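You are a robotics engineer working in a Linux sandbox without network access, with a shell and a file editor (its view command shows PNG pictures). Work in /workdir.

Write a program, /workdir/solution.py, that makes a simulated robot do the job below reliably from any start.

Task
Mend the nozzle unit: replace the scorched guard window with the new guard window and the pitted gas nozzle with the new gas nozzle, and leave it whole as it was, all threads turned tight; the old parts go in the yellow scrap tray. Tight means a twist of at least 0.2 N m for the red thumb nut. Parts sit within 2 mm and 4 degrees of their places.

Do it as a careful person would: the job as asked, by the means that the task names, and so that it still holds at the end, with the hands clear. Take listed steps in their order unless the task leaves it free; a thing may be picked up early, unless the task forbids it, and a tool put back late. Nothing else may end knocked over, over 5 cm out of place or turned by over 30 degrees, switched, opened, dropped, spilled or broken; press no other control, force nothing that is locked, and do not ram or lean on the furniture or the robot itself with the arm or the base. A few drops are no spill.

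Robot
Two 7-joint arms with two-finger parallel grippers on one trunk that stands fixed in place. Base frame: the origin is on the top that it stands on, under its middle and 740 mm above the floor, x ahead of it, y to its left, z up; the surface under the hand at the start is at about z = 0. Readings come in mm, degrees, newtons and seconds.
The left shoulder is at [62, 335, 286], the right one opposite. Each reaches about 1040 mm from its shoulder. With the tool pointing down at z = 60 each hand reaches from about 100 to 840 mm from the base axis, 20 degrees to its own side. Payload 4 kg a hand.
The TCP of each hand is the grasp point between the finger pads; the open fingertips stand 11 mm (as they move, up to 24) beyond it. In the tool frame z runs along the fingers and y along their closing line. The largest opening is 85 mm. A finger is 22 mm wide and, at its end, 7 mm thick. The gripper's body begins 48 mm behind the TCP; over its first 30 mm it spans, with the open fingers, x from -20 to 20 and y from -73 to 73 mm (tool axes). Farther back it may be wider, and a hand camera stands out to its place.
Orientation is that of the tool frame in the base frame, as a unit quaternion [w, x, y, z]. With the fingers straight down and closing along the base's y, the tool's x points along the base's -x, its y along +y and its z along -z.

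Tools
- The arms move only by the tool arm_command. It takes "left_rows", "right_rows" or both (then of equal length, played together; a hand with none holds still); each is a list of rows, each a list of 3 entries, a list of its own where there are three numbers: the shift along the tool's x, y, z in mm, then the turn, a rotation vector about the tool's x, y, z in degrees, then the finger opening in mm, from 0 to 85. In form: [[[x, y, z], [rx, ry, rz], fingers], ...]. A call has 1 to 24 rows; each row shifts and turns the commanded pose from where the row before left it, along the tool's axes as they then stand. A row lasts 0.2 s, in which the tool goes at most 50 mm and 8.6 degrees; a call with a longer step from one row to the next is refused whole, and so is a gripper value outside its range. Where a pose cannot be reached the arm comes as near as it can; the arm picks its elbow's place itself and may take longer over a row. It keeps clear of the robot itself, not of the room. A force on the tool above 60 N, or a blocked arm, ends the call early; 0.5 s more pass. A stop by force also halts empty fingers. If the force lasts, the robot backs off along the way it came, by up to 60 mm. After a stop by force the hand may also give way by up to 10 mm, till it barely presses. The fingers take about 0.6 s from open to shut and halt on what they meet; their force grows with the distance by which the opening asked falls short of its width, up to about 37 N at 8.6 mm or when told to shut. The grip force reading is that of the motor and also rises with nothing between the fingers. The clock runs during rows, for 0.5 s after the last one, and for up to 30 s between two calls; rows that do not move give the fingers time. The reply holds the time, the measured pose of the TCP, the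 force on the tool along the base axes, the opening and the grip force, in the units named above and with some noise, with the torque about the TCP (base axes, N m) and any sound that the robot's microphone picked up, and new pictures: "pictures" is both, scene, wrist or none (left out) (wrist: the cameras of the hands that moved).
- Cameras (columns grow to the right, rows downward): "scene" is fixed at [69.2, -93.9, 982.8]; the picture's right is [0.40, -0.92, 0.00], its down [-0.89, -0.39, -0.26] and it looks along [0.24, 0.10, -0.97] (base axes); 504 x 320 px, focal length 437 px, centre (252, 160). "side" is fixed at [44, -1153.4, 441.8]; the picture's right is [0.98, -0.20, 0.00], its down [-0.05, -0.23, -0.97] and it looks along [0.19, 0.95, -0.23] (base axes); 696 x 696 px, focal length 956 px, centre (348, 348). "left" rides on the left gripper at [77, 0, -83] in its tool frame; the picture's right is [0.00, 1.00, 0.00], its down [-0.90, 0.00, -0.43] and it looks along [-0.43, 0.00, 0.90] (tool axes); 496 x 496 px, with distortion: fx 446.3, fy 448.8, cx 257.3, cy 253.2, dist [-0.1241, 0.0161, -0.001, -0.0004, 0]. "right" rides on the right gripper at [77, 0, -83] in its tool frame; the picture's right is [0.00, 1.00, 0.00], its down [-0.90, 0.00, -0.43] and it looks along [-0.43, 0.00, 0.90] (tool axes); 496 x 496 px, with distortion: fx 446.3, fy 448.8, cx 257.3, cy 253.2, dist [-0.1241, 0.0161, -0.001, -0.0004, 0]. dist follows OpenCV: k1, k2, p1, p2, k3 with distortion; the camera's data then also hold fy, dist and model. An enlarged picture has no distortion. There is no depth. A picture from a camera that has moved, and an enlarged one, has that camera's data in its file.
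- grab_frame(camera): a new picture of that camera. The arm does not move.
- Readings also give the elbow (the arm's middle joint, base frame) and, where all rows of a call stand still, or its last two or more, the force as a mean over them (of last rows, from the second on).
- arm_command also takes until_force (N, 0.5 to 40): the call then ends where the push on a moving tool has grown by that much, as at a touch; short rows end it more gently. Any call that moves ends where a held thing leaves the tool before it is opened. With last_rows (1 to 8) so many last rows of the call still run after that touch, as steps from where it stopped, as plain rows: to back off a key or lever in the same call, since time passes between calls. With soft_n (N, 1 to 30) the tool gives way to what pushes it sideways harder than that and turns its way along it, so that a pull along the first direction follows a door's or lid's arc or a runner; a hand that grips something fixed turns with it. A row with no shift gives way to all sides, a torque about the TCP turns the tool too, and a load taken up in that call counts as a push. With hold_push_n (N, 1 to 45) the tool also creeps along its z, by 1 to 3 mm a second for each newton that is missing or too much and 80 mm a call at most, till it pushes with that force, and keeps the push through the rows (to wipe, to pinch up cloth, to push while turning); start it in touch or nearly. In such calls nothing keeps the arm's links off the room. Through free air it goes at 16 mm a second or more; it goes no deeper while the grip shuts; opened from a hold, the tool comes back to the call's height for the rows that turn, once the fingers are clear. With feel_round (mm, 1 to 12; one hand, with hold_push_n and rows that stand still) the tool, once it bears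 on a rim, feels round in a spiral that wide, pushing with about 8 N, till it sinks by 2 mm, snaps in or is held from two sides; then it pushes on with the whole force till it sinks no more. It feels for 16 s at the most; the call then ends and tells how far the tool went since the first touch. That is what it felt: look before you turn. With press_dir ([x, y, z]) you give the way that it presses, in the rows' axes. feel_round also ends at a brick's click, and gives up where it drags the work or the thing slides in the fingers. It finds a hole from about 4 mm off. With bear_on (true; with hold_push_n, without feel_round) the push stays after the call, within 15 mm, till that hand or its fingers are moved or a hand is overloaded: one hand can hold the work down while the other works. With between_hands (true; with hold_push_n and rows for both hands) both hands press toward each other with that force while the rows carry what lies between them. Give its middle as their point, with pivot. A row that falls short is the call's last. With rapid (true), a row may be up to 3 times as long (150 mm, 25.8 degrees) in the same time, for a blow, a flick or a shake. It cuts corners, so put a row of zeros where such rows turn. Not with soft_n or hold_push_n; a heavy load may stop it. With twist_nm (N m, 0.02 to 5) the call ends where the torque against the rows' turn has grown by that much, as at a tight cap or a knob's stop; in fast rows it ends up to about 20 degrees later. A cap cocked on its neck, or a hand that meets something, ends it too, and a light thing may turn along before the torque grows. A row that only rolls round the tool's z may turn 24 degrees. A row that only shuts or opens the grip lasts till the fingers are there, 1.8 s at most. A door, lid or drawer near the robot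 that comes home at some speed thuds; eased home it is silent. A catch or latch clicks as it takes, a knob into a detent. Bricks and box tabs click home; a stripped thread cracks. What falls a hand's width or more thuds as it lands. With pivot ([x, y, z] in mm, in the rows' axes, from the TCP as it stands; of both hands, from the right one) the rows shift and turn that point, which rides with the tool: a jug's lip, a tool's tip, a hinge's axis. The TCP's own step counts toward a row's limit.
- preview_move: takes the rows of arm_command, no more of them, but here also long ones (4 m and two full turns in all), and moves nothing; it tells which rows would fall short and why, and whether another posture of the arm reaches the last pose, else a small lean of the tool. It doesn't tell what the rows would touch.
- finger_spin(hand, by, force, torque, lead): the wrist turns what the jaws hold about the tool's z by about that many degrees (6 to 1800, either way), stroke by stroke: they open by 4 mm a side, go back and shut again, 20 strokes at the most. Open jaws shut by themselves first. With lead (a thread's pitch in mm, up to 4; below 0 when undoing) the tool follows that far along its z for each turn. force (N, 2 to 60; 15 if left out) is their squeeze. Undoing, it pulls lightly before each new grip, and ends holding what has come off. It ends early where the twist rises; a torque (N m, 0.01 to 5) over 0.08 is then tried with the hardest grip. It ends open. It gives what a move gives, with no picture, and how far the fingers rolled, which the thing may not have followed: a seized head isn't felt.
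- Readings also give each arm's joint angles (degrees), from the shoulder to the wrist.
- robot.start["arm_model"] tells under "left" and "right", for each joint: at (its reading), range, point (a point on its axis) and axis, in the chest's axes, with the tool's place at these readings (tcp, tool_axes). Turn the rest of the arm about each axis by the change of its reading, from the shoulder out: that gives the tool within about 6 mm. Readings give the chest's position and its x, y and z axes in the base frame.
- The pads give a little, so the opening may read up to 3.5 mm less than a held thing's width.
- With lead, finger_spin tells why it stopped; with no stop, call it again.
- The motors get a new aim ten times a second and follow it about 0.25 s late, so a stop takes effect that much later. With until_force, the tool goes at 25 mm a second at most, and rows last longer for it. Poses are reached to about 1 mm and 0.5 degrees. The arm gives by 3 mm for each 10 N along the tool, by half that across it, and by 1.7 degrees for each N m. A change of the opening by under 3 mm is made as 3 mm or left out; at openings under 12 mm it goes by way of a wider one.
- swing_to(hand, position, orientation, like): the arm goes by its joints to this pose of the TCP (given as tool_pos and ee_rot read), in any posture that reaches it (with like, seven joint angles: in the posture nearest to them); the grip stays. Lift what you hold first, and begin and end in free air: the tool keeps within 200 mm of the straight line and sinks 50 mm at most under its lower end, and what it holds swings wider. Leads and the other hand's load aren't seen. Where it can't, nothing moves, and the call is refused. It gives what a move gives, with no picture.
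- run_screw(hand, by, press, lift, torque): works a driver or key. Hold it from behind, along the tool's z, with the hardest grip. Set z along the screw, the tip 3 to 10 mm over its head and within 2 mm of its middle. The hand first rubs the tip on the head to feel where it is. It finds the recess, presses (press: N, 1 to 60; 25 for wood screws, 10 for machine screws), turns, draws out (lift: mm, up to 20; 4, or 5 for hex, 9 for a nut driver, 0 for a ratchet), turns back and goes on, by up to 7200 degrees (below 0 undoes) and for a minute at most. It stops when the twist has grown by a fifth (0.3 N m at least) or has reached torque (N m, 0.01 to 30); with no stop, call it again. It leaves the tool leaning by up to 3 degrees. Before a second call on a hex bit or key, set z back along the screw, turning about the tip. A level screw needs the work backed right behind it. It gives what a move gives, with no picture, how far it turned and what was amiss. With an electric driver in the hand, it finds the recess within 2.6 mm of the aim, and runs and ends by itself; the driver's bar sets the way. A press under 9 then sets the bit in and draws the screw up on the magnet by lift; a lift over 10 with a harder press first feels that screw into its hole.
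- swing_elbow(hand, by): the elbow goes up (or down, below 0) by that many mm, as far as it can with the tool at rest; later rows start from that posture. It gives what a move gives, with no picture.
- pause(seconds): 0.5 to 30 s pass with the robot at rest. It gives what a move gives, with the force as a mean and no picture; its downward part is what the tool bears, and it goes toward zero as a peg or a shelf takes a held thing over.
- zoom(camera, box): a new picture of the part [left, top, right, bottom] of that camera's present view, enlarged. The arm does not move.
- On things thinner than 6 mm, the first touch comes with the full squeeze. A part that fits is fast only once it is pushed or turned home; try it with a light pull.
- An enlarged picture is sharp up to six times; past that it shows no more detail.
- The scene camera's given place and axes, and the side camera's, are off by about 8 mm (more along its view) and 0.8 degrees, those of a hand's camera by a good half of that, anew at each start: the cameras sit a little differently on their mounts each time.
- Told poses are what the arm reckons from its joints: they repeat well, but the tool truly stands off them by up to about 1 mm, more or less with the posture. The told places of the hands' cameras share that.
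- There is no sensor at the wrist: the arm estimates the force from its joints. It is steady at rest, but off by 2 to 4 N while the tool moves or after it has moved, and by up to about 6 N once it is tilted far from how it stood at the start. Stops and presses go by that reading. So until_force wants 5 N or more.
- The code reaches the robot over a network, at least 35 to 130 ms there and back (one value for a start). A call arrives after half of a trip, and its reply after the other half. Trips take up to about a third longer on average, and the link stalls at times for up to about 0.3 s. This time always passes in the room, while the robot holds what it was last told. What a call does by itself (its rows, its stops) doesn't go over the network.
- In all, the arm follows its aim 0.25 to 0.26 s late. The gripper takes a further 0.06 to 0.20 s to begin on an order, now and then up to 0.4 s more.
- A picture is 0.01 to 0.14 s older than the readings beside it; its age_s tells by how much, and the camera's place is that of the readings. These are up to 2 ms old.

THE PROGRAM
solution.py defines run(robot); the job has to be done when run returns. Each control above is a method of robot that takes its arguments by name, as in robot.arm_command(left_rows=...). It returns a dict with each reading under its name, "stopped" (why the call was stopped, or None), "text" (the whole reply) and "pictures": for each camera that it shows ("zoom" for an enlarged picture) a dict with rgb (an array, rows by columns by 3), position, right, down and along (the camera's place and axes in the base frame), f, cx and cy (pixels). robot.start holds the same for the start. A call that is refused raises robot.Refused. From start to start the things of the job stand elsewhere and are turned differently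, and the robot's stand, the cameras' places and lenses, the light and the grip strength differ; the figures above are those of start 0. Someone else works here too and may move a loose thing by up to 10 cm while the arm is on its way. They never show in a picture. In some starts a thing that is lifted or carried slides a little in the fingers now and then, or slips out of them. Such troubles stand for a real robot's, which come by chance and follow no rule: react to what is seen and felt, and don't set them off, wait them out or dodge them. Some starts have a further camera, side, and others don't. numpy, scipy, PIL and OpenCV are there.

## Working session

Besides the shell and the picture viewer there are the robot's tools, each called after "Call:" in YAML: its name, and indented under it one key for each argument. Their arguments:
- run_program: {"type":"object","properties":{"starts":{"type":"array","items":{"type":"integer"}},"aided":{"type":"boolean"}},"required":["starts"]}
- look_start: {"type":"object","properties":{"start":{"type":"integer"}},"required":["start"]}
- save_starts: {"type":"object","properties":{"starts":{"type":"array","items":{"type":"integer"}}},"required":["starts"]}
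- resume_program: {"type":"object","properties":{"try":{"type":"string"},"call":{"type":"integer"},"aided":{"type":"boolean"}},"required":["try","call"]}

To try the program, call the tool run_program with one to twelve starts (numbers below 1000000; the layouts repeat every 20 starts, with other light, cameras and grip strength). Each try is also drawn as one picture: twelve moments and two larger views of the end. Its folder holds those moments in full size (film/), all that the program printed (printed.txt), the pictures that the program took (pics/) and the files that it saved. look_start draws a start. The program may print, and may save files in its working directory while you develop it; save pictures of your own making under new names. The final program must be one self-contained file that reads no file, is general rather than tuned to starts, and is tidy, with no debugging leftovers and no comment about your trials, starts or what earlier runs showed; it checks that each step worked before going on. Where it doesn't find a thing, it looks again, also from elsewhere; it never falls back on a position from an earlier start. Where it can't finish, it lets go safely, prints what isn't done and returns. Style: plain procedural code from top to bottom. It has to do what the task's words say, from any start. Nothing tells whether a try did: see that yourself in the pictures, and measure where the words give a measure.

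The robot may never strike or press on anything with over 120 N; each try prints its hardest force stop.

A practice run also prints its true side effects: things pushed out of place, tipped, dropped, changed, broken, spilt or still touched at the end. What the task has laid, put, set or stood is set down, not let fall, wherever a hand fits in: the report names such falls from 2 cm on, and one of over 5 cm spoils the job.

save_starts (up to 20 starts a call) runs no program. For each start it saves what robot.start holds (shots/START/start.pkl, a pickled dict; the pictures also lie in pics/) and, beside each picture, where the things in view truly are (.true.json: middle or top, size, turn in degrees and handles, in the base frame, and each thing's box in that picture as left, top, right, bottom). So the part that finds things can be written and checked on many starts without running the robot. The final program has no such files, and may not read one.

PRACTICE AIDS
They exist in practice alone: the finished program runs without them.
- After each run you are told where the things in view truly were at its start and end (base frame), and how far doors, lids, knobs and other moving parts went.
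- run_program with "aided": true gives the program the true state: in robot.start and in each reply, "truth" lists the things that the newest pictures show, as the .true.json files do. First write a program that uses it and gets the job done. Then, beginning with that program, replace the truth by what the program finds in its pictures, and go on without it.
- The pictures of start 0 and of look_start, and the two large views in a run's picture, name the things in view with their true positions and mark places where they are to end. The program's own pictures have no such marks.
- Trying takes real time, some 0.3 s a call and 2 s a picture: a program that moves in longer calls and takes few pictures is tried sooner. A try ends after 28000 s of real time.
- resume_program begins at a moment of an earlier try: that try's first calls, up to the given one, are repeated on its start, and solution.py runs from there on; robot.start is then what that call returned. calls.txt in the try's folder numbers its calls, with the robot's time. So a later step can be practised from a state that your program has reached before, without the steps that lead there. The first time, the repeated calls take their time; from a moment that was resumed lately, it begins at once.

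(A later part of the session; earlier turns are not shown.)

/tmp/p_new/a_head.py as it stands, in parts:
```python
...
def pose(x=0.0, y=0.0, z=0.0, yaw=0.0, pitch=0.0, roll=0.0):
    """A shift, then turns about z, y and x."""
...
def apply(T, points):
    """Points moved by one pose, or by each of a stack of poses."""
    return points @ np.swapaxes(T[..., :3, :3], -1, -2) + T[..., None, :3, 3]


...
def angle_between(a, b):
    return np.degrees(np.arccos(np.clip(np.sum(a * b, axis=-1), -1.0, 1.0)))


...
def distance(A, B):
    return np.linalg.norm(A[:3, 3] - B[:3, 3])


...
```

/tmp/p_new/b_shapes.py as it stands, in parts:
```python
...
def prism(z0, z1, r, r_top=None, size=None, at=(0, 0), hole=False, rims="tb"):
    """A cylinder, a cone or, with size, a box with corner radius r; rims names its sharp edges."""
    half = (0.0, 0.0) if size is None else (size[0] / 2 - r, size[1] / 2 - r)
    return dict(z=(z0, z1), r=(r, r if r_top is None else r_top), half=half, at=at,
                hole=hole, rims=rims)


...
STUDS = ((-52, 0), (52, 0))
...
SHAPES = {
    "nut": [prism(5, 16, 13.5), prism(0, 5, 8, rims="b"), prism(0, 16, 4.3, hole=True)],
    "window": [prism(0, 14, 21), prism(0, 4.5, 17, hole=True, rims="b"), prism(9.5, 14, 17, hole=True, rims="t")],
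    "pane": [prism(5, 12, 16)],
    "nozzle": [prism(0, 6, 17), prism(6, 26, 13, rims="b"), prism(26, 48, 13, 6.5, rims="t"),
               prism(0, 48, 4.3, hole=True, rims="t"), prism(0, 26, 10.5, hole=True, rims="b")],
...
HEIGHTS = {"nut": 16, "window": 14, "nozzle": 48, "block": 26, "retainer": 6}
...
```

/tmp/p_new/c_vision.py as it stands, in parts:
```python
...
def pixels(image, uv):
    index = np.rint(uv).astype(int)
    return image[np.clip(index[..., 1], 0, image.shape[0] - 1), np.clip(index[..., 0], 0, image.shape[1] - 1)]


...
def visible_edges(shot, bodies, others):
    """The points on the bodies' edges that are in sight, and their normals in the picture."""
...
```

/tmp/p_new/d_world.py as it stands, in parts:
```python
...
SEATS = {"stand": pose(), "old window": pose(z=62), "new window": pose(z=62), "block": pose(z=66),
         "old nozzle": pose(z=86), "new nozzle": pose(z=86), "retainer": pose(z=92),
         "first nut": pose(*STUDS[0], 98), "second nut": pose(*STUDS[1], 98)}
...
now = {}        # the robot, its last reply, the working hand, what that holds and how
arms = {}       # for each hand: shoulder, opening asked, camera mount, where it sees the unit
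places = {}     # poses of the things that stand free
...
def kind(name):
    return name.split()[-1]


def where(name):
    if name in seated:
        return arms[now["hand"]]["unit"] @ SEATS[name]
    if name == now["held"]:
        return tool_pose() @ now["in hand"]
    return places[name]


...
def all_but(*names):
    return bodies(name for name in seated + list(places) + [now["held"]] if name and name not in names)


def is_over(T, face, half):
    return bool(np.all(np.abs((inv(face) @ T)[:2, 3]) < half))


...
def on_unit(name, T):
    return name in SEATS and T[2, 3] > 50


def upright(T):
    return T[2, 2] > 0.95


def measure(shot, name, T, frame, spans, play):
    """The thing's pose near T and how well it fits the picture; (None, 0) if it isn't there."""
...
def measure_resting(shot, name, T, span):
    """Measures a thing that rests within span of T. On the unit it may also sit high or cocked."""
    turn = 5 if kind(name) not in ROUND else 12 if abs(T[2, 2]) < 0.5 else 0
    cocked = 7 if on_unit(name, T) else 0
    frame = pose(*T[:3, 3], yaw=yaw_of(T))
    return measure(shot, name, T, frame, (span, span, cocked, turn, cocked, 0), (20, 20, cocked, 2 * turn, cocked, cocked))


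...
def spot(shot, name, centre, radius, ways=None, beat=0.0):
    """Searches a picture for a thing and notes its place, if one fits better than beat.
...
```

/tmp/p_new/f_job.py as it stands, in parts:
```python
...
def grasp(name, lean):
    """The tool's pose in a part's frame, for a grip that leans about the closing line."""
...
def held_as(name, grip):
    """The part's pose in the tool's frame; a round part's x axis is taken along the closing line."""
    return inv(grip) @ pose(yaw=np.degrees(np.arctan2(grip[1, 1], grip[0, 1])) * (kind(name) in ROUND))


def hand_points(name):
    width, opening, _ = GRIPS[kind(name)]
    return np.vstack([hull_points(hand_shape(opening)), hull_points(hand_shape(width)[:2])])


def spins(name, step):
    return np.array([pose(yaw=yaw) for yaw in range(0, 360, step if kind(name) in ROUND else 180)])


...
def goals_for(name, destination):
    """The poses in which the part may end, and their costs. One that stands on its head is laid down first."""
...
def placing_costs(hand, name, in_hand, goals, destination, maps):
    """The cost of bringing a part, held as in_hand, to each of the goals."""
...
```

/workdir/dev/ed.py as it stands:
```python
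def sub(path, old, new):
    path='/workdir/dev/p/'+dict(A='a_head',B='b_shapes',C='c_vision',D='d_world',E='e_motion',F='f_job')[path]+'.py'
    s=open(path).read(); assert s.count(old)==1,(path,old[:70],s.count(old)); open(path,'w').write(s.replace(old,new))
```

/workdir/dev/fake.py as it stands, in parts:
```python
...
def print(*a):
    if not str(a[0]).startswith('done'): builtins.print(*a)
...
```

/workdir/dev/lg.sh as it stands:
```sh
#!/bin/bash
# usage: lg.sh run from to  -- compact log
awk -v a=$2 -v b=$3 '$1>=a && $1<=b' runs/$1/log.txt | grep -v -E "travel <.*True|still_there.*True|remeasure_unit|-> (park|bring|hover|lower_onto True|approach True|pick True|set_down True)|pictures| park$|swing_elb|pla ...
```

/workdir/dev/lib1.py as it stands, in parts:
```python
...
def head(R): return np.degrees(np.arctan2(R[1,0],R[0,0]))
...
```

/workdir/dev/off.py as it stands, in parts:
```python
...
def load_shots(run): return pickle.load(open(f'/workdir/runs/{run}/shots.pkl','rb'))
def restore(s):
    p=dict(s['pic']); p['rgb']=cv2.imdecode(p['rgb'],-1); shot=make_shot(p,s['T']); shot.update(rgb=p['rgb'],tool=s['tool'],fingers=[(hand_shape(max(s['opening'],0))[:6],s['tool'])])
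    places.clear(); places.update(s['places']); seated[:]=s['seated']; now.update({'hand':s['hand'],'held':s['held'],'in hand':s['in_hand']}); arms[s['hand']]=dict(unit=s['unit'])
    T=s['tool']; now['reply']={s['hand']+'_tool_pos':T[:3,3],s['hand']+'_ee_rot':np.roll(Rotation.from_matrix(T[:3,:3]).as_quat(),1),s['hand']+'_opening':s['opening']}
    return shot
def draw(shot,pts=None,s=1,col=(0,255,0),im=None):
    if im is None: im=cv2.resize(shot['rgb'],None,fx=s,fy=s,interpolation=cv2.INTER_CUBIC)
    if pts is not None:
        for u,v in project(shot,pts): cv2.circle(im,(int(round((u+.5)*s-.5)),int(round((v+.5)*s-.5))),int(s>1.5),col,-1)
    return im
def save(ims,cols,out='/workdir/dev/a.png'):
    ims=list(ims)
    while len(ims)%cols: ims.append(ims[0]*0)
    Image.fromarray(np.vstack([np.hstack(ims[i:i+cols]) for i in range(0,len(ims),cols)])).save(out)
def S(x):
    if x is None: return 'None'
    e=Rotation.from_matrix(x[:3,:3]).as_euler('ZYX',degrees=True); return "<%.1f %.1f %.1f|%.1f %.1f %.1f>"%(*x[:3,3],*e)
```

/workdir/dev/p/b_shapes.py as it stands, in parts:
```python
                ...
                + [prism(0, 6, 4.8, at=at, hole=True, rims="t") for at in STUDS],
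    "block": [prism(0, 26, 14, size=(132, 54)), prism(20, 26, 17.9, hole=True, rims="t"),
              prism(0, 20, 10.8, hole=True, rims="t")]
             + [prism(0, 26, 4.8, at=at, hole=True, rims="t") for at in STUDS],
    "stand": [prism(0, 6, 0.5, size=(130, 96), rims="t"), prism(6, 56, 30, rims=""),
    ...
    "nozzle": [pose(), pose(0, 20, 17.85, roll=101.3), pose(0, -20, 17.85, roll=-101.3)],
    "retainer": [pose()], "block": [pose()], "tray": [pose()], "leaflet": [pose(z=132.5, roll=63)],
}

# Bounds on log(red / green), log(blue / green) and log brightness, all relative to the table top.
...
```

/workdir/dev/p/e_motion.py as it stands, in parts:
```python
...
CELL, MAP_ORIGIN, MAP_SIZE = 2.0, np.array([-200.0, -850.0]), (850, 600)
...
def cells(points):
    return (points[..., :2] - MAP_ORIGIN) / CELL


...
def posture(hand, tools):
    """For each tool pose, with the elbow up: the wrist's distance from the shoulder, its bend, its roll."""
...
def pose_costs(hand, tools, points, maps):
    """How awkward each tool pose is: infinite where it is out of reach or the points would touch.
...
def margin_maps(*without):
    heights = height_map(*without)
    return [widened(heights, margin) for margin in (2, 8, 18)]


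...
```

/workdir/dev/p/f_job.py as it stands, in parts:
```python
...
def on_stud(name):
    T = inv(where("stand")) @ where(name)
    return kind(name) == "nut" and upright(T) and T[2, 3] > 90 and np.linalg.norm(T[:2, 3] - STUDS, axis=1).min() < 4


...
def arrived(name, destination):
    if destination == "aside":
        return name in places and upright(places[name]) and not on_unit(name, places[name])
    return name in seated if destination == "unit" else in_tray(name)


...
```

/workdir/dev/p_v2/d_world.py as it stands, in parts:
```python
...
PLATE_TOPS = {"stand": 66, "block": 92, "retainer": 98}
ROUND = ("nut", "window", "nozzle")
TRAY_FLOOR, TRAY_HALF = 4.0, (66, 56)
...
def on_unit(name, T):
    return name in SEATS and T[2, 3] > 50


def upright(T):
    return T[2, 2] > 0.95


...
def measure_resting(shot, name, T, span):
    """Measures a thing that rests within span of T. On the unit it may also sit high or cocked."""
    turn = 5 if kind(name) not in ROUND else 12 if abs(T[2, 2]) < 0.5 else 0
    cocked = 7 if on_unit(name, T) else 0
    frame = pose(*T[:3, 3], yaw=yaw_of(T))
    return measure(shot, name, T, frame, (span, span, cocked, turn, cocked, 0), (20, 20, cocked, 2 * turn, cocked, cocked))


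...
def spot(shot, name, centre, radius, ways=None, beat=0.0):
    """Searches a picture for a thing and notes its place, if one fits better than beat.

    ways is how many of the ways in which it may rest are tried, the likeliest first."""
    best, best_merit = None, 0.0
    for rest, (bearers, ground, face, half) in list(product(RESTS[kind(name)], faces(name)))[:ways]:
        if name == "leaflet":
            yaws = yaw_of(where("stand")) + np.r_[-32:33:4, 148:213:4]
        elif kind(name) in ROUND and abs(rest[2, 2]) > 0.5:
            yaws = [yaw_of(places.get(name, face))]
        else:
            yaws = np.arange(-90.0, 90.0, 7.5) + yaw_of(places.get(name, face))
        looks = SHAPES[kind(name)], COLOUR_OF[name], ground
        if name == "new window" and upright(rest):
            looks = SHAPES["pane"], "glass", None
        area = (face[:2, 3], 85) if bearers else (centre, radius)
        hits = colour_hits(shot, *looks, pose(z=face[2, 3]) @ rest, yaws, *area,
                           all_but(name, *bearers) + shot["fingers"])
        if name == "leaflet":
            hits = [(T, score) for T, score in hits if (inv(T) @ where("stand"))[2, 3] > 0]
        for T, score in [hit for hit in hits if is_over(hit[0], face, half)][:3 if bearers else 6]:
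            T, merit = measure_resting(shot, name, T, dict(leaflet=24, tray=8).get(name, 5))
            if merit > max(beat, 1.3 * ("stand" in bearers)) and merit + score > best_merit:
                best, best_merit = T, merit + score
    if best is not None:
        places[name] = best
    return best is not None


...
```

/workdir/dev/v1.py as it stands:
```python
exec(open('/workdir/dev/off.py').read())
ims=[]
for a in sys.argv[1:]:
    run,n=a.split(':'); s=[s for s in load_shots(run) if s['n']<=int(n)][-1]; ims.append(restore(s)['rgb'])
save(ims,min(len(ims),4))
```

```bash
cd /workdir; dev/lg.sh 013_start5 70 83 | grep -v "None,0" | cut -c1-200; dev/lg.sh 013_start8 74 84 | grep -v "None,0"| cut -c1-200
```

```text
70 * R 12 <284.3 -21.5 131.3|-86.7 -0.0> o 36.0 F [ 0.7 -0.7 1.2] Tz 0.03 j7 -83 el -13,-7,546 
71 * R 1 <284.3 -21.2 131.0|-86.0 -0.0> o 28.0 F [ 0. -1.4 0.7] Tz 0.09 j7 -82 el -12,-7,546 
72 * R 12 <284.7 -21.4 132.7|-166.1 0.2> o 28.0 F [ 1.3 -0.1 2. ] Tz 0.08 j7 83 el 391,-300,544 
73 * R 1 <283.8 -22.2 135.5|-166.3 0.2> o 28.0 F [ 0.9 0. -0.1] Tz 0.08 j7 83 el 390,-300,545 
74 * R 1 <284.3 -21.7 132.8|-166.3 0.2> o 27.6 F [ 1. -1.2 3. ] Tz 0.12 j7 83 el 391,-299,544 
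74 on_thread -> False 
74 take first nut <0.0 0.0 27.0|0.0 0.0> -> None <-0.0 -0.2 34.8|90.0 0.0> 
75 * R 2 <283.9 -22.2 146.4|-166.3 0.2> o 27.6 F [ 0.2 -1.1 -0.7] Tz -0.02 j7 84 el 386,-304,551 
75 -> unscrew True 
75 set_down first nut aside
75 hover first nut aside
77 * R 10 <158.4 105.0 76.3|170.2 0.0> o 15.2 F [ 1.4 -1. 1.4] Tz 0.04 j7 44 el 329,-117,529 
77 PRINT the first nut slipped out of the fingers
78 * R 3 <158.8 105.0 76.5|170.2 -0.1> o 0.0 F [ 1.4 -0.6 1.1] Tz 0.06 j7 44 el 329,-117,529 STOP stopped in row 1 (right hand): the held thing left the tool; the command
79 * R 1 <158.9 104.9 76.4|170.2 -0.1> o 38.0 F [ 1.3 -0.6 1.2] Tz 0.06 j7 44 el 330,-117,529 
79 find first nut
79 look_over (158.40,105.00,0) 240
81 * R 6 <108.5 118.8 240.3|164.8 0.0> o 38.0 F [ 0.3 -0.6 0.9] Tz -0.10 j7 45 el 269,-146,602 
82 -> look_over shot 
82 back_in_seat shot first nut -> False 
82 measure shot first nut -> (<149.5 65.1 -0.0|80.2 0.0 -0.0>,1.31) ERR [-2.5 1.1 -0. ] yaw 0.0 tilt 180 raw 0.71 
82 measure shot first nut -> (<141.6 69.5 13.5|61.8 0.0 90.0>,1.11) ERR [-3.4 1.7 5.5] yaw 0.0 tilt 180 raw 0.51 
82 measure shot first nut -> (<145.9 71.3 13.5|7.7 0.0 90.0>,1.17) ERR [-5. -0.6 5.5] yaw 0.0 tilt 180 raw 0.57 
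82 measure shot first nut -> (<147.1 59.4 13.5|94.6 -0.0 90.0>,1.23) ERR [ 3.1 -3.9 5.5] yaw 0.0 tilt 180 raw 0.63 
82 measure shot first nut -> (<156.6 57.5 13.5|43.6 0.0 -90.0>,1.41) ERR [-0.9 -0.7 5.5] yaw 0.0 tilt 180 raw 0.81 
82 measure shot first nut -> (<152.6 66.2 13.5|146.3 -0.0 -90.0>,1.16) ERR [-3.9 -4.5 5.5] yaw 0.0 tilt 180 raw 0.56 
82 measure shot first nut -> (<147.3 63.1 13.5|-18.3 -0.0 -90.0>,1.26) ERR [-2.2 6.7 5.5] yaw 0.0 tilt 180 raw 0.66 
82 measure shot first nut -> (<141.2 65.8 13.5|-21.3 -0.0 -90.0>,1.13) ERR [-7.9 9.2 5.5] yaw 0.0 tilt 180 raw 0.53 
82 measure shot first nut -> (<157.4 76.1 13.5|157.5 -0.0 -90.0>,1.10) ERR [2.3 4.7 5.5] yaw 0.0 tilt 180 raw 0.50 
82 measure shot first nut -> (<151.3 64.0 16.0|80.2 -0.0>,1.53) ERR [-0.7 -0. -0. ] yaw 0.0 tilt 180 raw 0.93 
82 measure shot first nut -> (<147.5 64.4 16.0|80.2 0.0>,1.12) ERR [-4.5 0.4 0. ] yaw 0.0 tilt 180 raw 0.52 
82 spot shot first nut -> True <151.3 64.0 16.0|80.2 -0.0>ERR [-0.7 -0. -0. ] yaw 0.0 tilt 180 
82 -> find None 
82 pick first nut aside 0
82 PRINT stopped: neither hand has room to grip the first nut
82 PRINT not done: first nut to aside, second nut to aside, retainer to aside, retainer to unit, retainer to aside, retainer to unit, retainer to aside, retainer to unit
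83 * R 3 <108.4 118.2 310.7|164.8 -0.1> o 38.0 F [ 1.4 -0.2 0.7] Tz -0.06 j7 48 el 254,-161,619 
74 * R 2 <335.5 31.6 146.4|-167.1 0.2> o 27.9 F [-0.5 1.1 -0.7] Tz -0.12 j7 92 el 394,-269,534 
74 -> unscrew True 
74 set_down first nut aside
74 hover first nut aside
76 * R 9 <209.6 55.2 76.9|150.2 0.1> o 27.9 F [1.1 1.3 1.2] Tz 0.06 j7 32 el 336,-172,562 
77 measure shot first nut -> (<210.1 55.1 50.2|60.2 0.1 -0.1>,1.54) ERR [0.1 0.1 0.2] yaw 0.0 tilt 1 raw 0.94 
77 measure shot first nut -> (<210.1 55.1 50.2|60.2 0.1 -0.1>,1.54) ERR [0.1 0.1 0.2] yaw 0.0 tilt 1 raw 0.94 
77 measure shot first nut -> (<209.7 55.3 50.6|60.2 0.1 1.0>,1.51) ERR [-0.2 0.3 0.6] yaw 0.0 tilt 1 raw 0.91 
77 measure shot first nut -> (<210.1 55.1 39.0|60.2 0.1 -0.1>,1.09) ERR [ 0.1 0.1 -11. ] yaw 0.0 tilt 1 raw 0.49 
77 measure shot first nut -> (<209.9 55.3 39.2|60.2 0.1 0.5>,1.09) ERR [ -0.1 0.2 -10.8] yaw 0.0 tilt 1 raw 0.49 
77 measure_held shot -> True <0.0 -0.0 27.0|90.0 0.1> 
77 lower_onto <210.3 54.9 0.0|60.0 0.0 0.0>
78 * R 9 {uf: 9} <209.5 55.1 61.0|150.2 0.2> o 0.0 F [0.9 2.3 0.8] Tz 0.06 j7 31 el 338,-163,554 STOP stopped in row 4 (right hand): the held thing left the tool; the com
78 PRINT the first nut slipped out of the fingers
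79 * R 3 <209.5 55.1 61.0|150.2 0.1> o 0.0 F [0.7 2. 1. ] Tz 0.03 j7 31 el 338,-164,554 
80 * R 1 <209.5 55.2 60.9|150.2 0.1> o 38.1 F [0.6 2.1 0.9] Tz 0.04 j7 31 el 338,-164,554 
80 find first nut
80 look_over (209.44,55.00,0) 240
82 * R 6 <164.6 81.1 240.1|150.2 0.1> o 38.1 F [ 2.3 0.7 -1.6] Tz 0.19 j7 40 el 276,-202,624 
83 -> look_over shot 
83 back_in_seat shot first nut -> False 
83 measure shot first nut -> (<178.3 34.2 -0.0|60.2 0.0 0.0>,1.38) ERR [-1.7 1.2 -0. ] yaw 0.0 tilt 180 raw 0.78 
83 measure shot first nut -> (<182.1 30.5 -0.0|60.2 -0.0 0.0>,1.09) ERR [ 2.1 -2.5 -0. ] yaw 0.0 tilt 180 raw 0.49 
83 measure shot first nut -> (<175.6 28.7 -0.0|60.2 0.0 0.0>,1.21) ERR [-4.4 -4.3 -0. ] yaw 0.0 tilt 180 raw 0.61 
83 measure shot first nut -> (<171.1 42.8 13.5|37.7 0.0 90.0>,1.26) ERR [-4. 3.5 5.5] yaw 0.0 tilt 180 raw 0.66 
83 measure shot first nut -> (<175.4 33.7 13.5|134.2 -0.0 90.0>,1.23) ERR [1.2 6.2 5.5] yaw 0.0 tilt 180 raw 0.63 
83 measure shot first nut -> (<181.5 28.8 13.5|145.1 0.0 90.0>,1.06) ERR [6. 2.4 5.5] yaw 0.0 tilt 180 raw 0.46 
83 measure shot first nut -> (<177.4 42.1 13.5|-26.7 0.0 90.0>,1.18) ERR [-6.2 1.9 5.5] yaw 0.0 tilt 180 raw 0.58 
83 measure shot first nut -> (<186.7 28.5 13.5|58.8 0.0 -90.0>,1.27) ERR [-0.2 -0.4 5.5] yaw 0.0 tilt 180 raw 0.67 
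83 measure shot first nut -> (<176.0 32.8 13.5|-33.1 0.0 -90.0>,1.30) ERR [0.4 6.5 5.5] yaw 0.0 tilt 180 raw 0.70 
83 measure shot first nut -> (<171.1 37.8 13.5|-37.6 -0.0 -90.0>,1.29) ERR [-4. 11.2 5.5] yaw 0.0 tilt 180 raw 0.69 
83 measure shot first nut -> (<175.2 42.3 13.5|149.6 -0.0 -90.0>,1.13) ERR [-8.8 2.4 5.5] yaw 0.0 tilt 180 raw 0.53 
83 measure shot first nut -> (<179.6 32.9 16.0|60.2 0.0>,1.51) ERR [-0.4 -0.1 0. ] yaw 0.0 tilt 180 raw 0.91 
83 measure shot first nut -> (<177.6 35.1 16.0|60.2 -0.0>,1.30) ERR [-2.4 2.1 0. ] yaw 0.0 tilt 180 raw 0.70 
83 measure shot first nut -> (<176.2 29.4 16.0|60.2 -0.0>,1.21) ERR [-3.8 -3.6 0. ] yaw 0.0 tilt 180 raw 0.61 
83 spot shot first nut -> True <179.6 32.9 16.0|60.2 0.0>ERR [-0.4 -0.1 0. ] yaw 0.0 tilt 180 
83 -> find None 
83 pick first nut aside 0
83 PRINT stopped: neither hand has room to grip the first nut
83 PRINT not done: first nut to aside, second nut to aside, retainer to aside, retainer to unit, retainer to aside, retainer to unit, retainer to aside, retainer to unit
84 * R 3 <165.6 81.3 310.4|150.2 0.1> o 38.1 F [-0.5 2. -0.4] Tz -0.04 j7 44 el 261,-217,638 
```

```bash
cd /workdir; python3 dev/v1.py 013_start4:205 013_start6:156 013_start7:156 013_start9:154 013_start12:200 013_start13:461 013_start5:82 013_start8:83; grep -h -E "INJECT|spot shot retainer" runs/013_start{4,12,13}/log.txt | sed -E 's/ +/ /g; s/cpu.*//' | cut -c1-130 | head -24
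```

```text
148 281.8 PRINT INJECT retainer <284.6 205.7 64.0|30.0 0.0 0.0>
193 334.8 PRINT INJECT retainer <319.2 114.7 119.9|54.2 0.2 -0.1>
199 341.0 spot shot retainer -> True <311.0 135.8 0.0|49.3 0.0 0.0>ERR [-3. -0.2 -8. ] yaw 0.3 tilt 18 
148 287.4 PRINT INJECT retainer <207.5 93.1 73.1|-116.3 -0.0 -0.1>
154 294.5 spot shot retainer -> True <206.7 95.0 -0.0|-115.8 0.0 -0.0>ERR [-0.3 1. -0. ] yaw -0.8 tilt 0 
192 342.4 PRINT INJECT retainer <249.5 65.6 106.0|-109.2 0.0 0.0>
198 348.9 spot shot retainer -> True <242.8 72.0 -0.0|-113.4 0.0 0.0>ERR [-0.2 1. -0. ] yaw -0.4 tilt 0 
149 285.9 PRINT INJECT retainer <185.1 205.1 64.0|-150.0 -0.0 0.0>
155 293.4 spot shot retainer -> True <185.3 205.5 -0.0|-150.0 0.0 0.0>ERR [ 0.3 -0.5 -0. ] yaw -0.0 tilt 0 
190 335.1 PRINT INJECT retainer <335.1 -19.9 148.0|-90.1 -0.0 0.0>
196 341.1 spot shot retainer -> True <179.5 -11.7 -0.0|-96.6 0.0 -0.0>ERR [ 0.5 0.3 -0. ] yaw -0.6 tilt 180 
235 389.1 PRINT INJECT retainer <335.3 -19.4 148.0|-90.1 -0.3 -0.0>
277 437.4 PRINT INJECT retainer <184.1 205.4 64.2|-150.1 -0.2 0.0>
283 444.5 spot shot retainer -> True <183.8 203.3 -0.0|-151.0 0.0 0.0>ERR [-0.2 0.3 -0. ] yaw -0.0 tilt 180 
322 492.7 PRINT INJECT retainer <320.4 23.2 148.1|-101.2 -0.1 -0.1>
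328 498.7 spot shot retainer -> True <167.7 84.9 -0.0|-123.6 0.0 0.0>ERR [-6.3 -0.1 -8. ] yaw -0.6 tilt 18 
341 515.3 spot shot retainer -> True <171.9 80.7 0.0|-123.5 -0.0 -0.0>ERR [-2.1 -4.3 -8. ] yaw -0.5 tilt 18 
343 518.2 spot shot retainer -> True <174.8 85.1 0.0|-123.5 -0.0 -0.0>ERR [ 0.8 0.1 -8. ] yaw -0.5 tilt 18 
348 522.9 spot shot retainer -> False <174.7 85.1 0.0|-123.7 -0.0 -0.0>ERR [ 0.7 0.1 -8. ] yaw -0.7 tilt 18 
350 526.1 spot shot retainer -> False <174.2 84.4 0.0|-123.4 -0.0 -0.0>ERR [ 0.2 -0.6 -8. ] yaw -0.4 tilt 18 
352 529.0 spot shot retainer -> False <174.2 84.4 0.0|-123.4 -0.0 -0.0>ERR [ 0.2 -0.6 -8. ] yaw -0.4 tilt 18 
356 533.6 spot shot retainer -> True <173.5 83.5 -0.0|-123.5 -0.0 -0.0>ERR [-0.5 -1.5 -8. ] yaw -0.5 tilt 18 
361 540.3 spot shot retainer -> False <174.5 84.9 -0.0|-123.8 0.0 0.0>ERR [ 0.5 -0.1 -8. ] yaw -0.8 tilt 18 
363 543.3 spot shot retainer -> False <174.7 84.9 0.0|-123.4 -0.0 -0.0>ERR [ 0.7 -0.1 -8. ] yaw -0.4 tilt 18 
```

View /workdir/dev/a.png

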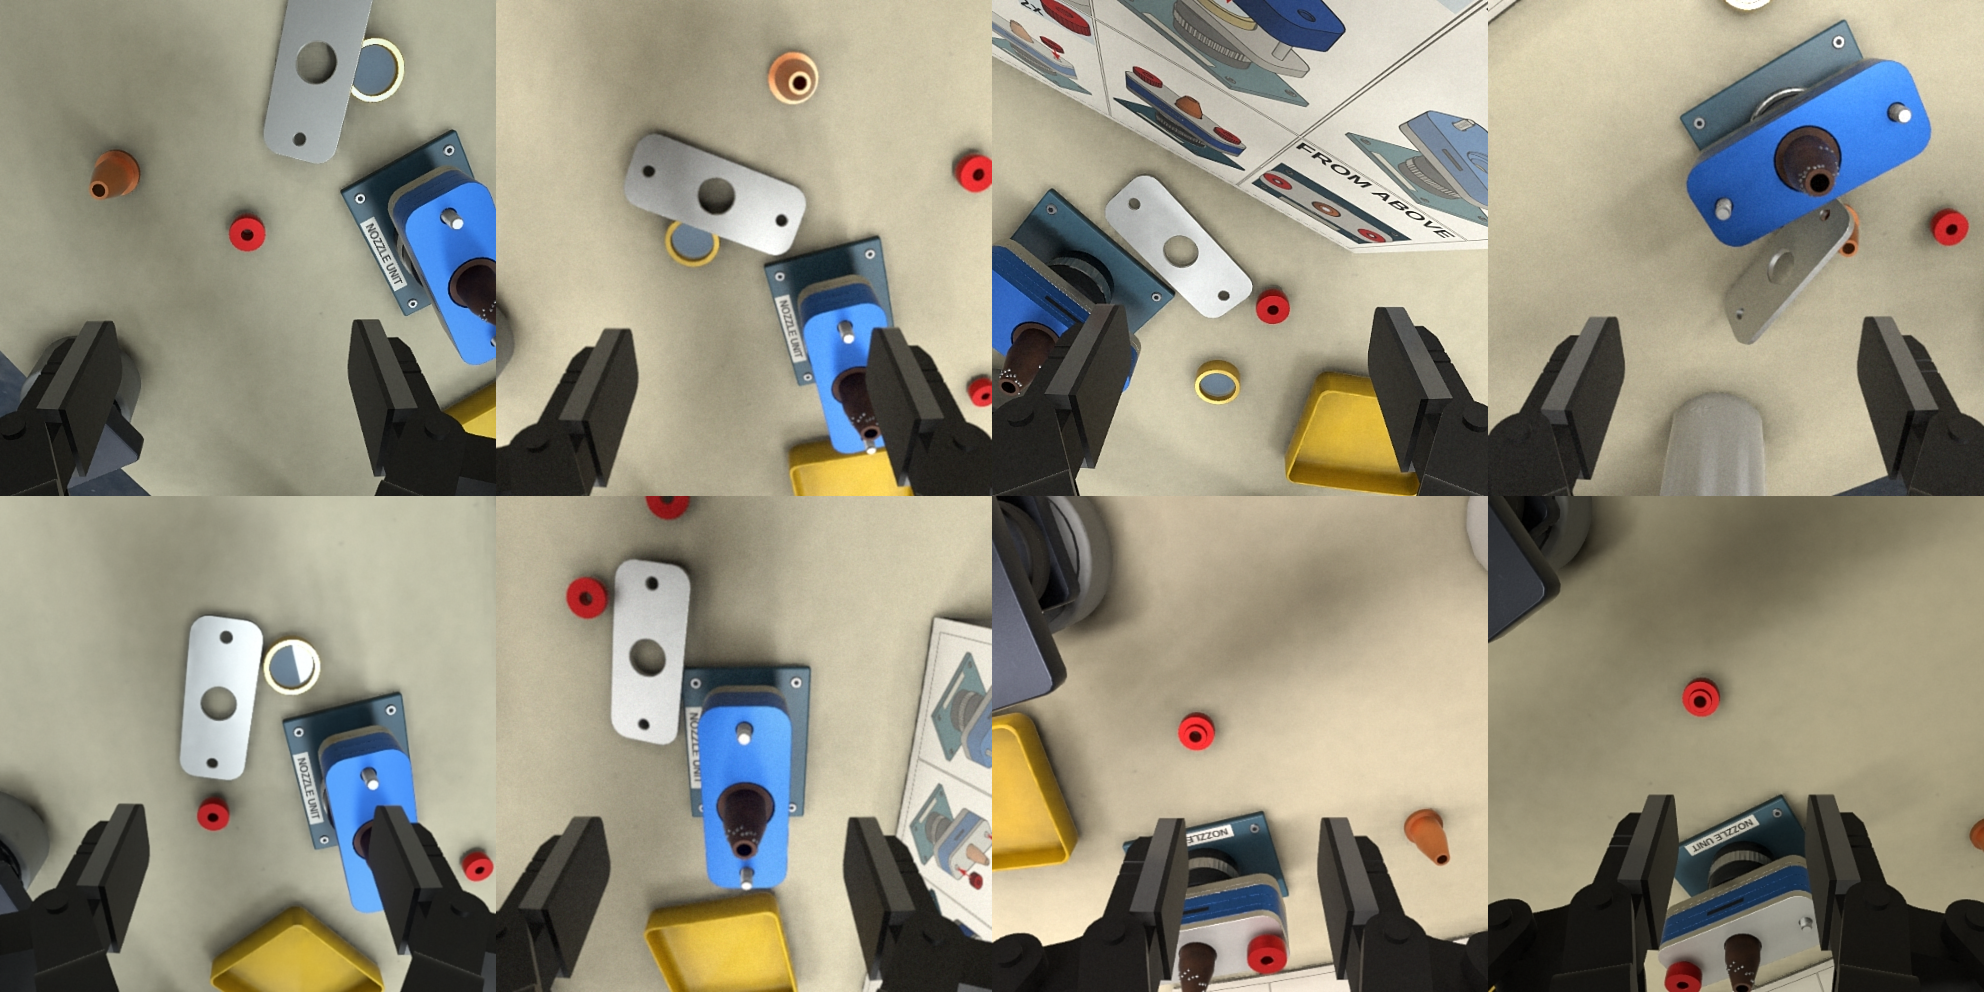

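```bash
cd /workdir; cat >> dev/off.py <<'EOF'
def state(run,n):
    s=[s for s in load_shots(run) if s['n']<=int(n)][-1]; shot=restore(s)
    for h,y in(('left',335),('right',-335)): arms[h]=dict(unit=s['unit'],shoulder=np.array([62.,y,286]),opening=85)
    bt=np.zeros(MAP_SIZE,np.float32); bt[cells(np.array([0,-420.]))[1].astype(int):cells(np.array([0,420.]))[1].astype(int),cells(np.array([20,0.]))[0].astype(int):cells(np.array([600,0.]))[0].astype(int)]=1
    now['bare table']=bt
    return shot
EOF
cat > /tmp/t.py <<'EOF'
exec(open('/workdir/dev/off.py').read())
shot=state('013_start5',82); name='first nut'; places[name]=pose(151.3,64,16,80,0,180)
T=where(name); maps=margin_maps(name); goals,gc=goals_for(name,'aside'); print(len(goals))
for lean in (50,-50,90,-90):
  for hand in arms:
    grasps=spins(name,10)@pose(z=16,roll=180)@grasp(name,lean); tools=T@grasps
    c=pose_costs(hand,tools,hand_points(name),maps); r,b,ro=posture(hand,tools)
    low=apply(tools[0],hand_points(name))[:,2].min()
    p=placing_costs(hand,name,held_as(name,grasps[0]),goals,'aside',maps)
    print(lean,hand,np.isfinite(c).sum(),'reach ok',((r>262)&(r<705)).sum(),'bend ok',((b>10)&(b<110)).sum(),'low %.1f'%low,'placing',np.isfinite(p).sum())
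EOF
python3 /tmp/t.py
```

```text
2160
50 right 0 reach ok 29 bend ok 36 low -7.5 placing 69
50 left 0 reach ok 25 bend ok 32 low -7.5 placing 119
-50 right 0 reach ok 29 bend ok 36 low 3.3 placing 243
-50 left 0 reach ok 25 bend ok 32 low 3.3 placing 179
90 right 0 reach ok 25 bend ok 16 low -87.7 placing 505
90 left 0 reach ok 36 bend ok 25 low -87.7 placing 408
-90 right 0 reach ok 25 bend ok 16 low -49.7 placing 497
-90 left 0 reach ok 36 bend ok 25 low -49.7 placing 406
```

```bash
cd /workdir; cat >> /tmp/t.py <<'EOF'
for hand in arms:
    grasps=spins(name,10)@pose(z=16,roll=180)@grasp(name,-50); tools=T@grasps; r,b,ro=posture(hand,tools)
    pl=apply(tools,hand_points(name)); hit=pl[...,2]<pixels(maps[0],cells(pl))
    for k in range(0,36,2): print(hand,'toolz',tools[k,:3,2],'r %.0f b %.0f ro %.0f'%(r[k],b[k],ro[k]),hit[k].sum(),hand_points(name)[hit[k]][:1], pixels(maps[0],cells(pl[k]))[hit[k]][:1])
EOF
python3 /tmp/t.py | tail -36
```

```text
right toolz [ 0.13  0.75 -0.64] r 169 b 98 ro -175 17 [[-18.  -51.5 -39.3]] [115.]
right toolz [ 0.38  0.66 -0.64] r 194 b 81 ro 156 30 [[-20.   -22.71 -85.  ]] [115.]
right toolz [ 0.59  0.49 -0.64] r 266 b 56 ro 162 65 [[-20.   13.5 -85. ]] [115.]
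right toolz [ 0.72  0.26 -0.64] r 351 b 50 ro -177 129 [[-20.    58.76 -85.  ]] [115.]
right toolz [ 0.77 -0.   -0.64] r 435 b 58 ro -162 47 [[ 20.   72.5 -85. ]] [115.]
right toolz [ 0.72 -0.26 -0.64] r 511 b 69 ro -156 15 [[ 20.   72.5 -85. ]] [115.]
right toolz [ 0.59 -0.49 -0.64] r 573 b 82 ro -157 0 [] []
right toolz [ 0.38 -0.66 -0.64] r 621 b 93 ro -161 31 [[ -45.89  -13.48 -340.  ]] [900.]
right toolz [ 0.13 -0.75 -0.64] r 651 b 102 ro -169 40 [[  48.    0. -340.]] [900.]
right toolz [-0.13 -0.75 -0.64] r 663 b 105 ro -179 0 [] []
right toolz [-0.38 -0.66 -0.64] r 656 b 103 ro 171 0 [] []
right toolz [-0.59 -0.49 -0.64] r 631 b 96 ro 163 6 [[-20.   -58.92 -85.  ]] [98.]
right toolz [-0.72 -0.26 -0.64] r 587 b 85 ro 157 23 [[-20.   -49.87 -85.  ]] [98.]
right toolz [-0.77  0.   -0.64] r 528 b 73 ro 156 45 [[ -40.    17.5 -122. ]] [114.]
right toolz [-0.72  0.26 -0.64] r 456 b 60 ro 160 40 [[-20.    58.76 -85.  ]] [98.]
right toolz [-0.59  0.49 -0.64] r 373 b 51 ro 172 19 [[ 11.23  73.   -85.  ]] [98.]
right toolz [-0.38  0.66 -0.64] r 287 b 53 ro -167 4 [[  2.18  73.   -85.  ]] [98.]
right toolz [-0.13  0.75 -0.64] r 210 b 73 ro -155 5 [[-15.76 -73.   -48.  ]] [115.]
left toolz [ 0.13  0.75 -0.64] r 524 b 79 ro 172 17 [[-18.  -51.5 -39.3]] [115.]
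left toolz [ 0.38  0.66 -0.64] r 494 b 74 ro 169 30 [[-20.   -22.71 -85.  ]] [115.]
left toolz [ 0.59  0.49 -0.64] r 449 b 65 ro 168 65 [[-20.   13.5 -85. ]] [115.]
left toolz [ 0.72  0.26 -0.64] r 391 b 56 ro 172 129 [[-20.    58.76 -85.  ]] [115.]
left toolz [ 0.77 -0.   -0.64] r 322 b 48 ro -176 47 [[ 20.   72.5 -85. ]] [115.]
left toolz [ 0.72 -0.26 -0.64] r 244 b 47 ro -152 15 [[ 20.   72.5 -85. ]] [115.]
left toolz [ 0.59 -0.49 -0.64] r 162 b 64 ro -119 0 [] []
left toolz [ 0.38 -0.66 -0.64] r 88 b 133 ro -64 31 [[ -45.89  -13.48 -340.  ]] [900.]
left toolz [ 0.13 -0.75 -0.64] r 79 b 142 ro 57 40 [[  48.    0. -340.]] [900.]
left toolz [-0.13 -0.75 -0.64] r 148 b 72 ro 113 0 [] []
left toolz [-0.38 -0.66 -0.64] r 230 b 48 ro 147 0 [] []
left toolz [-0.59 -0.49 -0.64] r 308 b 47 ro 173 6 [[-20.   -58.92 -85.  ]] [98.]
left toolz [-0.72 -0.26 -0.64] r 379 b 55 ro -173 23 [[-20.   -49.87 -85.  ]] [98.]
left toolz [-0.77  0.   -0.64] r 440 b 64 ro -168 45 [[ -40.    17.5 -122. ]] [114.]
left toolz [-0.72  0.26 -0.64] r 487 b 72 ro -168 40 [[-20.    58.76 -85.  ]] [98.]
left toolz [-0.59  0.49 -0.64] r 520 b 79 ro -172 19 [[ 11.23  73.   -85.  ]] [98.]
left toolz [-0.38  0.66 -0.64] r 538 b 82 ro -177 4 [[  2.18  73.   -85.  ]] [98.]
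left toolz [-0.13  0.75 -0.64] r 539 b 83 ro 178 5 [[-15.76 -73.   -48.  ]] [115.]
```

```bash
cd /workdir; python3 -c "
import pickle
s=pickle.load(open('shots/0/start.pkl','rb')); print(s['arm_model']['right']['range'])"
cat > /tmp/e.py <<'EOF'
exec(open('/workdir/dev/ed.py').read())
sub('B','''    "block": [prism(0, 26, 14, size=(132, 54)), prism(20, 26, 17.9, hole=True, rims="t"),
              prism(0, 20, 10.8, hole=True, rims="t")]
             + [prism(0, 26, 4.8, at=at, hole=True, rims="t") for at in STUDS],''',
'''    "block": [prism(0, 26, 14, size=(132, 54)), prism(20, 26, 17.9, hole=True, rims="t"),
              prism(10, 20, 10.8, hole=True), prism(0, 10, 21.8, hole=True, rims="b")]
             + [prism(0, 26, 4.8, at=at, hole=True) for at in STUDS],''')
sub('B','''    "retainer": [pose()], "block": [pose()], "tray": [pose()], "leaflet": [pose(z=132.5, roll=63)],
}
''','''    "block": [pose(), pose(-13, 0, 66, pitch=90), pose(13, 0, 66, pitch=-90), pose(z=26, roll=180),
              pose(0, 13, 27, roll=90), pose(0, -13, 27, roll=-90)],
    "retainer": [pose()], "tray": [pose()], "leaflet": [pose(z=132.5, roll=63)],
}
# Some ways in which a fallen plate can lean on something.
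LEANS = [pose(z=66 * abs(np.sin(np.radians(a))), pitch=a) for a in (-28, -12, 12, 28)]
LEANS += [pose(z=27 * abs(np.sin(np.radians(a))), roll=a) for a in (-32, -15, 15, 32)]
''')
sub('D','''def upright(T):
    return T[2, 2] > 0.95
''','''def quarter_turns(T):
    """0 for a thing that stands upright, 1 for one on its side, 2 for one on its head."""
    return np.rint(1 - T[..., 2, 2]).astype(int)


def askew(name):
    """Whether a plate leans on something or stands on its long edge, so that it can't be gripped."""
    T = where(name)
    return kind(name) in PLATES and not on_unit(name, T) and max(abs(T[2, 0]), abs(T[2, 2])) < 0.997
''')
sub('D','''ROUND = ("nut", "window", "nozzle")''','''ROUND, PLATES = ("nut", "window", "nozzle"), ("block", "retainer")''')
sub('D','''    return name in SEATS and T[2, 3] > 50
''','''    return name in SEATS and T[2, 3] > 50 and is_over(T, where("stand"), (80, 40))
''')
sub('D','''    """Measures a thing that rests within span of T. On the unit it may also sit high or cocked."""''',
'''    """Measures a thing that rests within span of T. On the unit it may sit cocked; elsewhere a plate may lean."""''')
sub('D','''    return measure(shot, name, T, frame, (span, span, cocked, turn, cocked, 0), (20, 20, cocked, 2 * turn, cocked, cocked))
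''','''    best, merit = measure(shot, name, T, frame, (span, span, cocked, turn, cocked, 0),
                          (20, 20, cocked, 2 * turn, cocked, cocked))
    if kind(name) in PLATES and not cocked and T[2, 2] > 0.997 and merit < 1.3 and distance(shot["T"], T) > 200:
        to_beat = merit + 0.1
        for lean in LEANS:
            guess = pose(*(shot["T"] - T)[:2, 3] * lean[2, 3] / shot["T"][2, 3]) @ T @ lean
            leaning, fit = measure(shot, name, guess, guess, (7, 7, 0, 7, 0, 0), (20, 20, 3, 10, 8, 8))
            if fit > to_beat:
                best, merit, to_beat = leaning, fit, fit
    return best, merit
''')
sub('D','''if name == "new window" and upright(rest):''','''if name == "new window" and not quarter_turns(rest):''')
sub('F','''kind(name) == "nut" and upright(T) and T[2, 3] > 90''','''kind(name) == "nut" and T[2, 2] > 0.95 and T[2, 3] > 90''')
sub('F','''return name in places and upright(places[name]) and not on_unit(name, places[name])''',
        '''return name in places and places[name][2, 2] > 0.99 and not on_unit(name, places[name])''')
EOF
python3 /tmp/e.py
cat > dev/t19.py <<'EOF'
# spot a part in given shots, compare with the truth
exec(open('/workdir/dev/off.py').read())
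N={"new window": "new guard window", "old window": "scorched guard window", "new nozzle": "new gas nozzle", "old nozzle": "pitted gas nozzle","block": "cross jet block", "retainer": "nozzle retainer", "first nut": "red thumb nut", "second nut": "red thumb nut"}
ims=[]
for a in sys.argv[2:]:
    name=sys.argv[1]; run,n=a.split(':'); s=[s for s in load_shots(run) if s['n']<=int(n)][-1]; shot=state(run,n); t0=time.time()
    ok=spot(shot,name,places[name][:2,3],260); T=places[name]; mid=apply(T,np.array([[0,0,HEIGHTS[kind(name)]/2]]))[0]
    t=min([t for t in s['truth'].get(N[name],[]) if 'centre' in t],key=lambda t:np.linalg.norm(mid-t['centre']))
    print(a,ok,S(T),'err',mid-t['centre'],'tilt %.0f'%angle_between(T[:3,2],(0,0,1)),t['tilt'],'merit %.2f'%measure_resting(shot,name,T,1)[1],'cpu %.1f'%(time.time()-t0))
    ims.append(draw(shot,visible_edges(shot,[(SHAPES[kind(name)],T)],all_but(name)+shot['fingers'])[0]))
save(ims,min(4,len(ims)))
EOF
python3 dev/t19.py retainer 013_start4:199 013_start6:156 013_start7:156 013_start9:154 013_start12:198 013_start13:461 013_start13:328 013_start13:196; python3 dev/t19.py block 012_start2:343 012_start2:347 012_start2:351 012_start2:354
```

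```text
[[-175.0, 175.0], [-126.0, 126.0], [-175.0, 175.0], [2.0, 145.0], [-175.0, 175.0], [-117.0, 117.0], [-175.0, 175.0]]
013_start4:199 True <314.1 135.3 7.0|49.2 0.2 -17.0> err [-0.59 -0.15 -1.09] tilt 17 18 merit 1.45 cpu 3.1
013_start6:156 True <267.7 61.4 7.1|-36.8 -0.1 -16.6> err [-0.8  -0.93 -0.99] tilt 17 17 merit 1.55 cpu 4.6
013_start7:156 True <265.0 -11.0 -0.0|84.9 -0.0 -0.0> err [-1.  0. -0.] tilt 0 0 merit 1.59 cpu 3.5
013_start9:154 False <241.0 195.1 0.0|59.9 0.0 0.0> err [ 40.02  12.07 -23.  ] tilt 0 113 merit 0.00 cpu 2.8
013_start12:198 True <242.8 72.0 -0.0|-113.4 0.0 0.0> err [-0.17  1.05 -0.  ] tilt 0 0 merit 1.57 cpu 4.9
013_start13:461 True <263.5 53.2 -0.0|-97.8 -0.0 0.0> err [-1.5  -0.81 -4.  ] tilt 0 171 merit 1.38 cpu 5.3
013_start13:328 True <175.3 84.8 8.3|-123.9 0.4 17.7> err [0.55 0.3  0.15] tilt 18 18 merit 1.42 cpu 2.8
013_start13:196 True <179.5 -11.7 -0.0|-96.6 0.0 -0.0> err [ 0.49  0.34 -0.  ] tilt 0 180 merit 1.54 cpu 2.8
012_start2:343 True <78.7 -82.2 27.0|-31.1 0.0 90.0> err [-6.04  4.63 -0.  ] tilt 90 90 merit 1.40 cpu 5.8
012_start2:347 True <78.7 -82.2 27.0|-31.1 0.0 90.0> err [-6.04  4.63 -0.  ] tilt 90 90 merit 1.40 cpu 5.1
012_start2:351 True <84.9 -86.2 27.0|-31.9 -0.0 90.0> err [-0.01  0.76 -0.  ] tilt 90 90 merit 1.45 cpu 4.9
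012_start2:354 True <70.9 -108.7 27.0|-31.7 -0.0 -90.0> err [-0.31  0.33 -0.  ] tilt 90 90 merit 1.54 cpu 7.5
```

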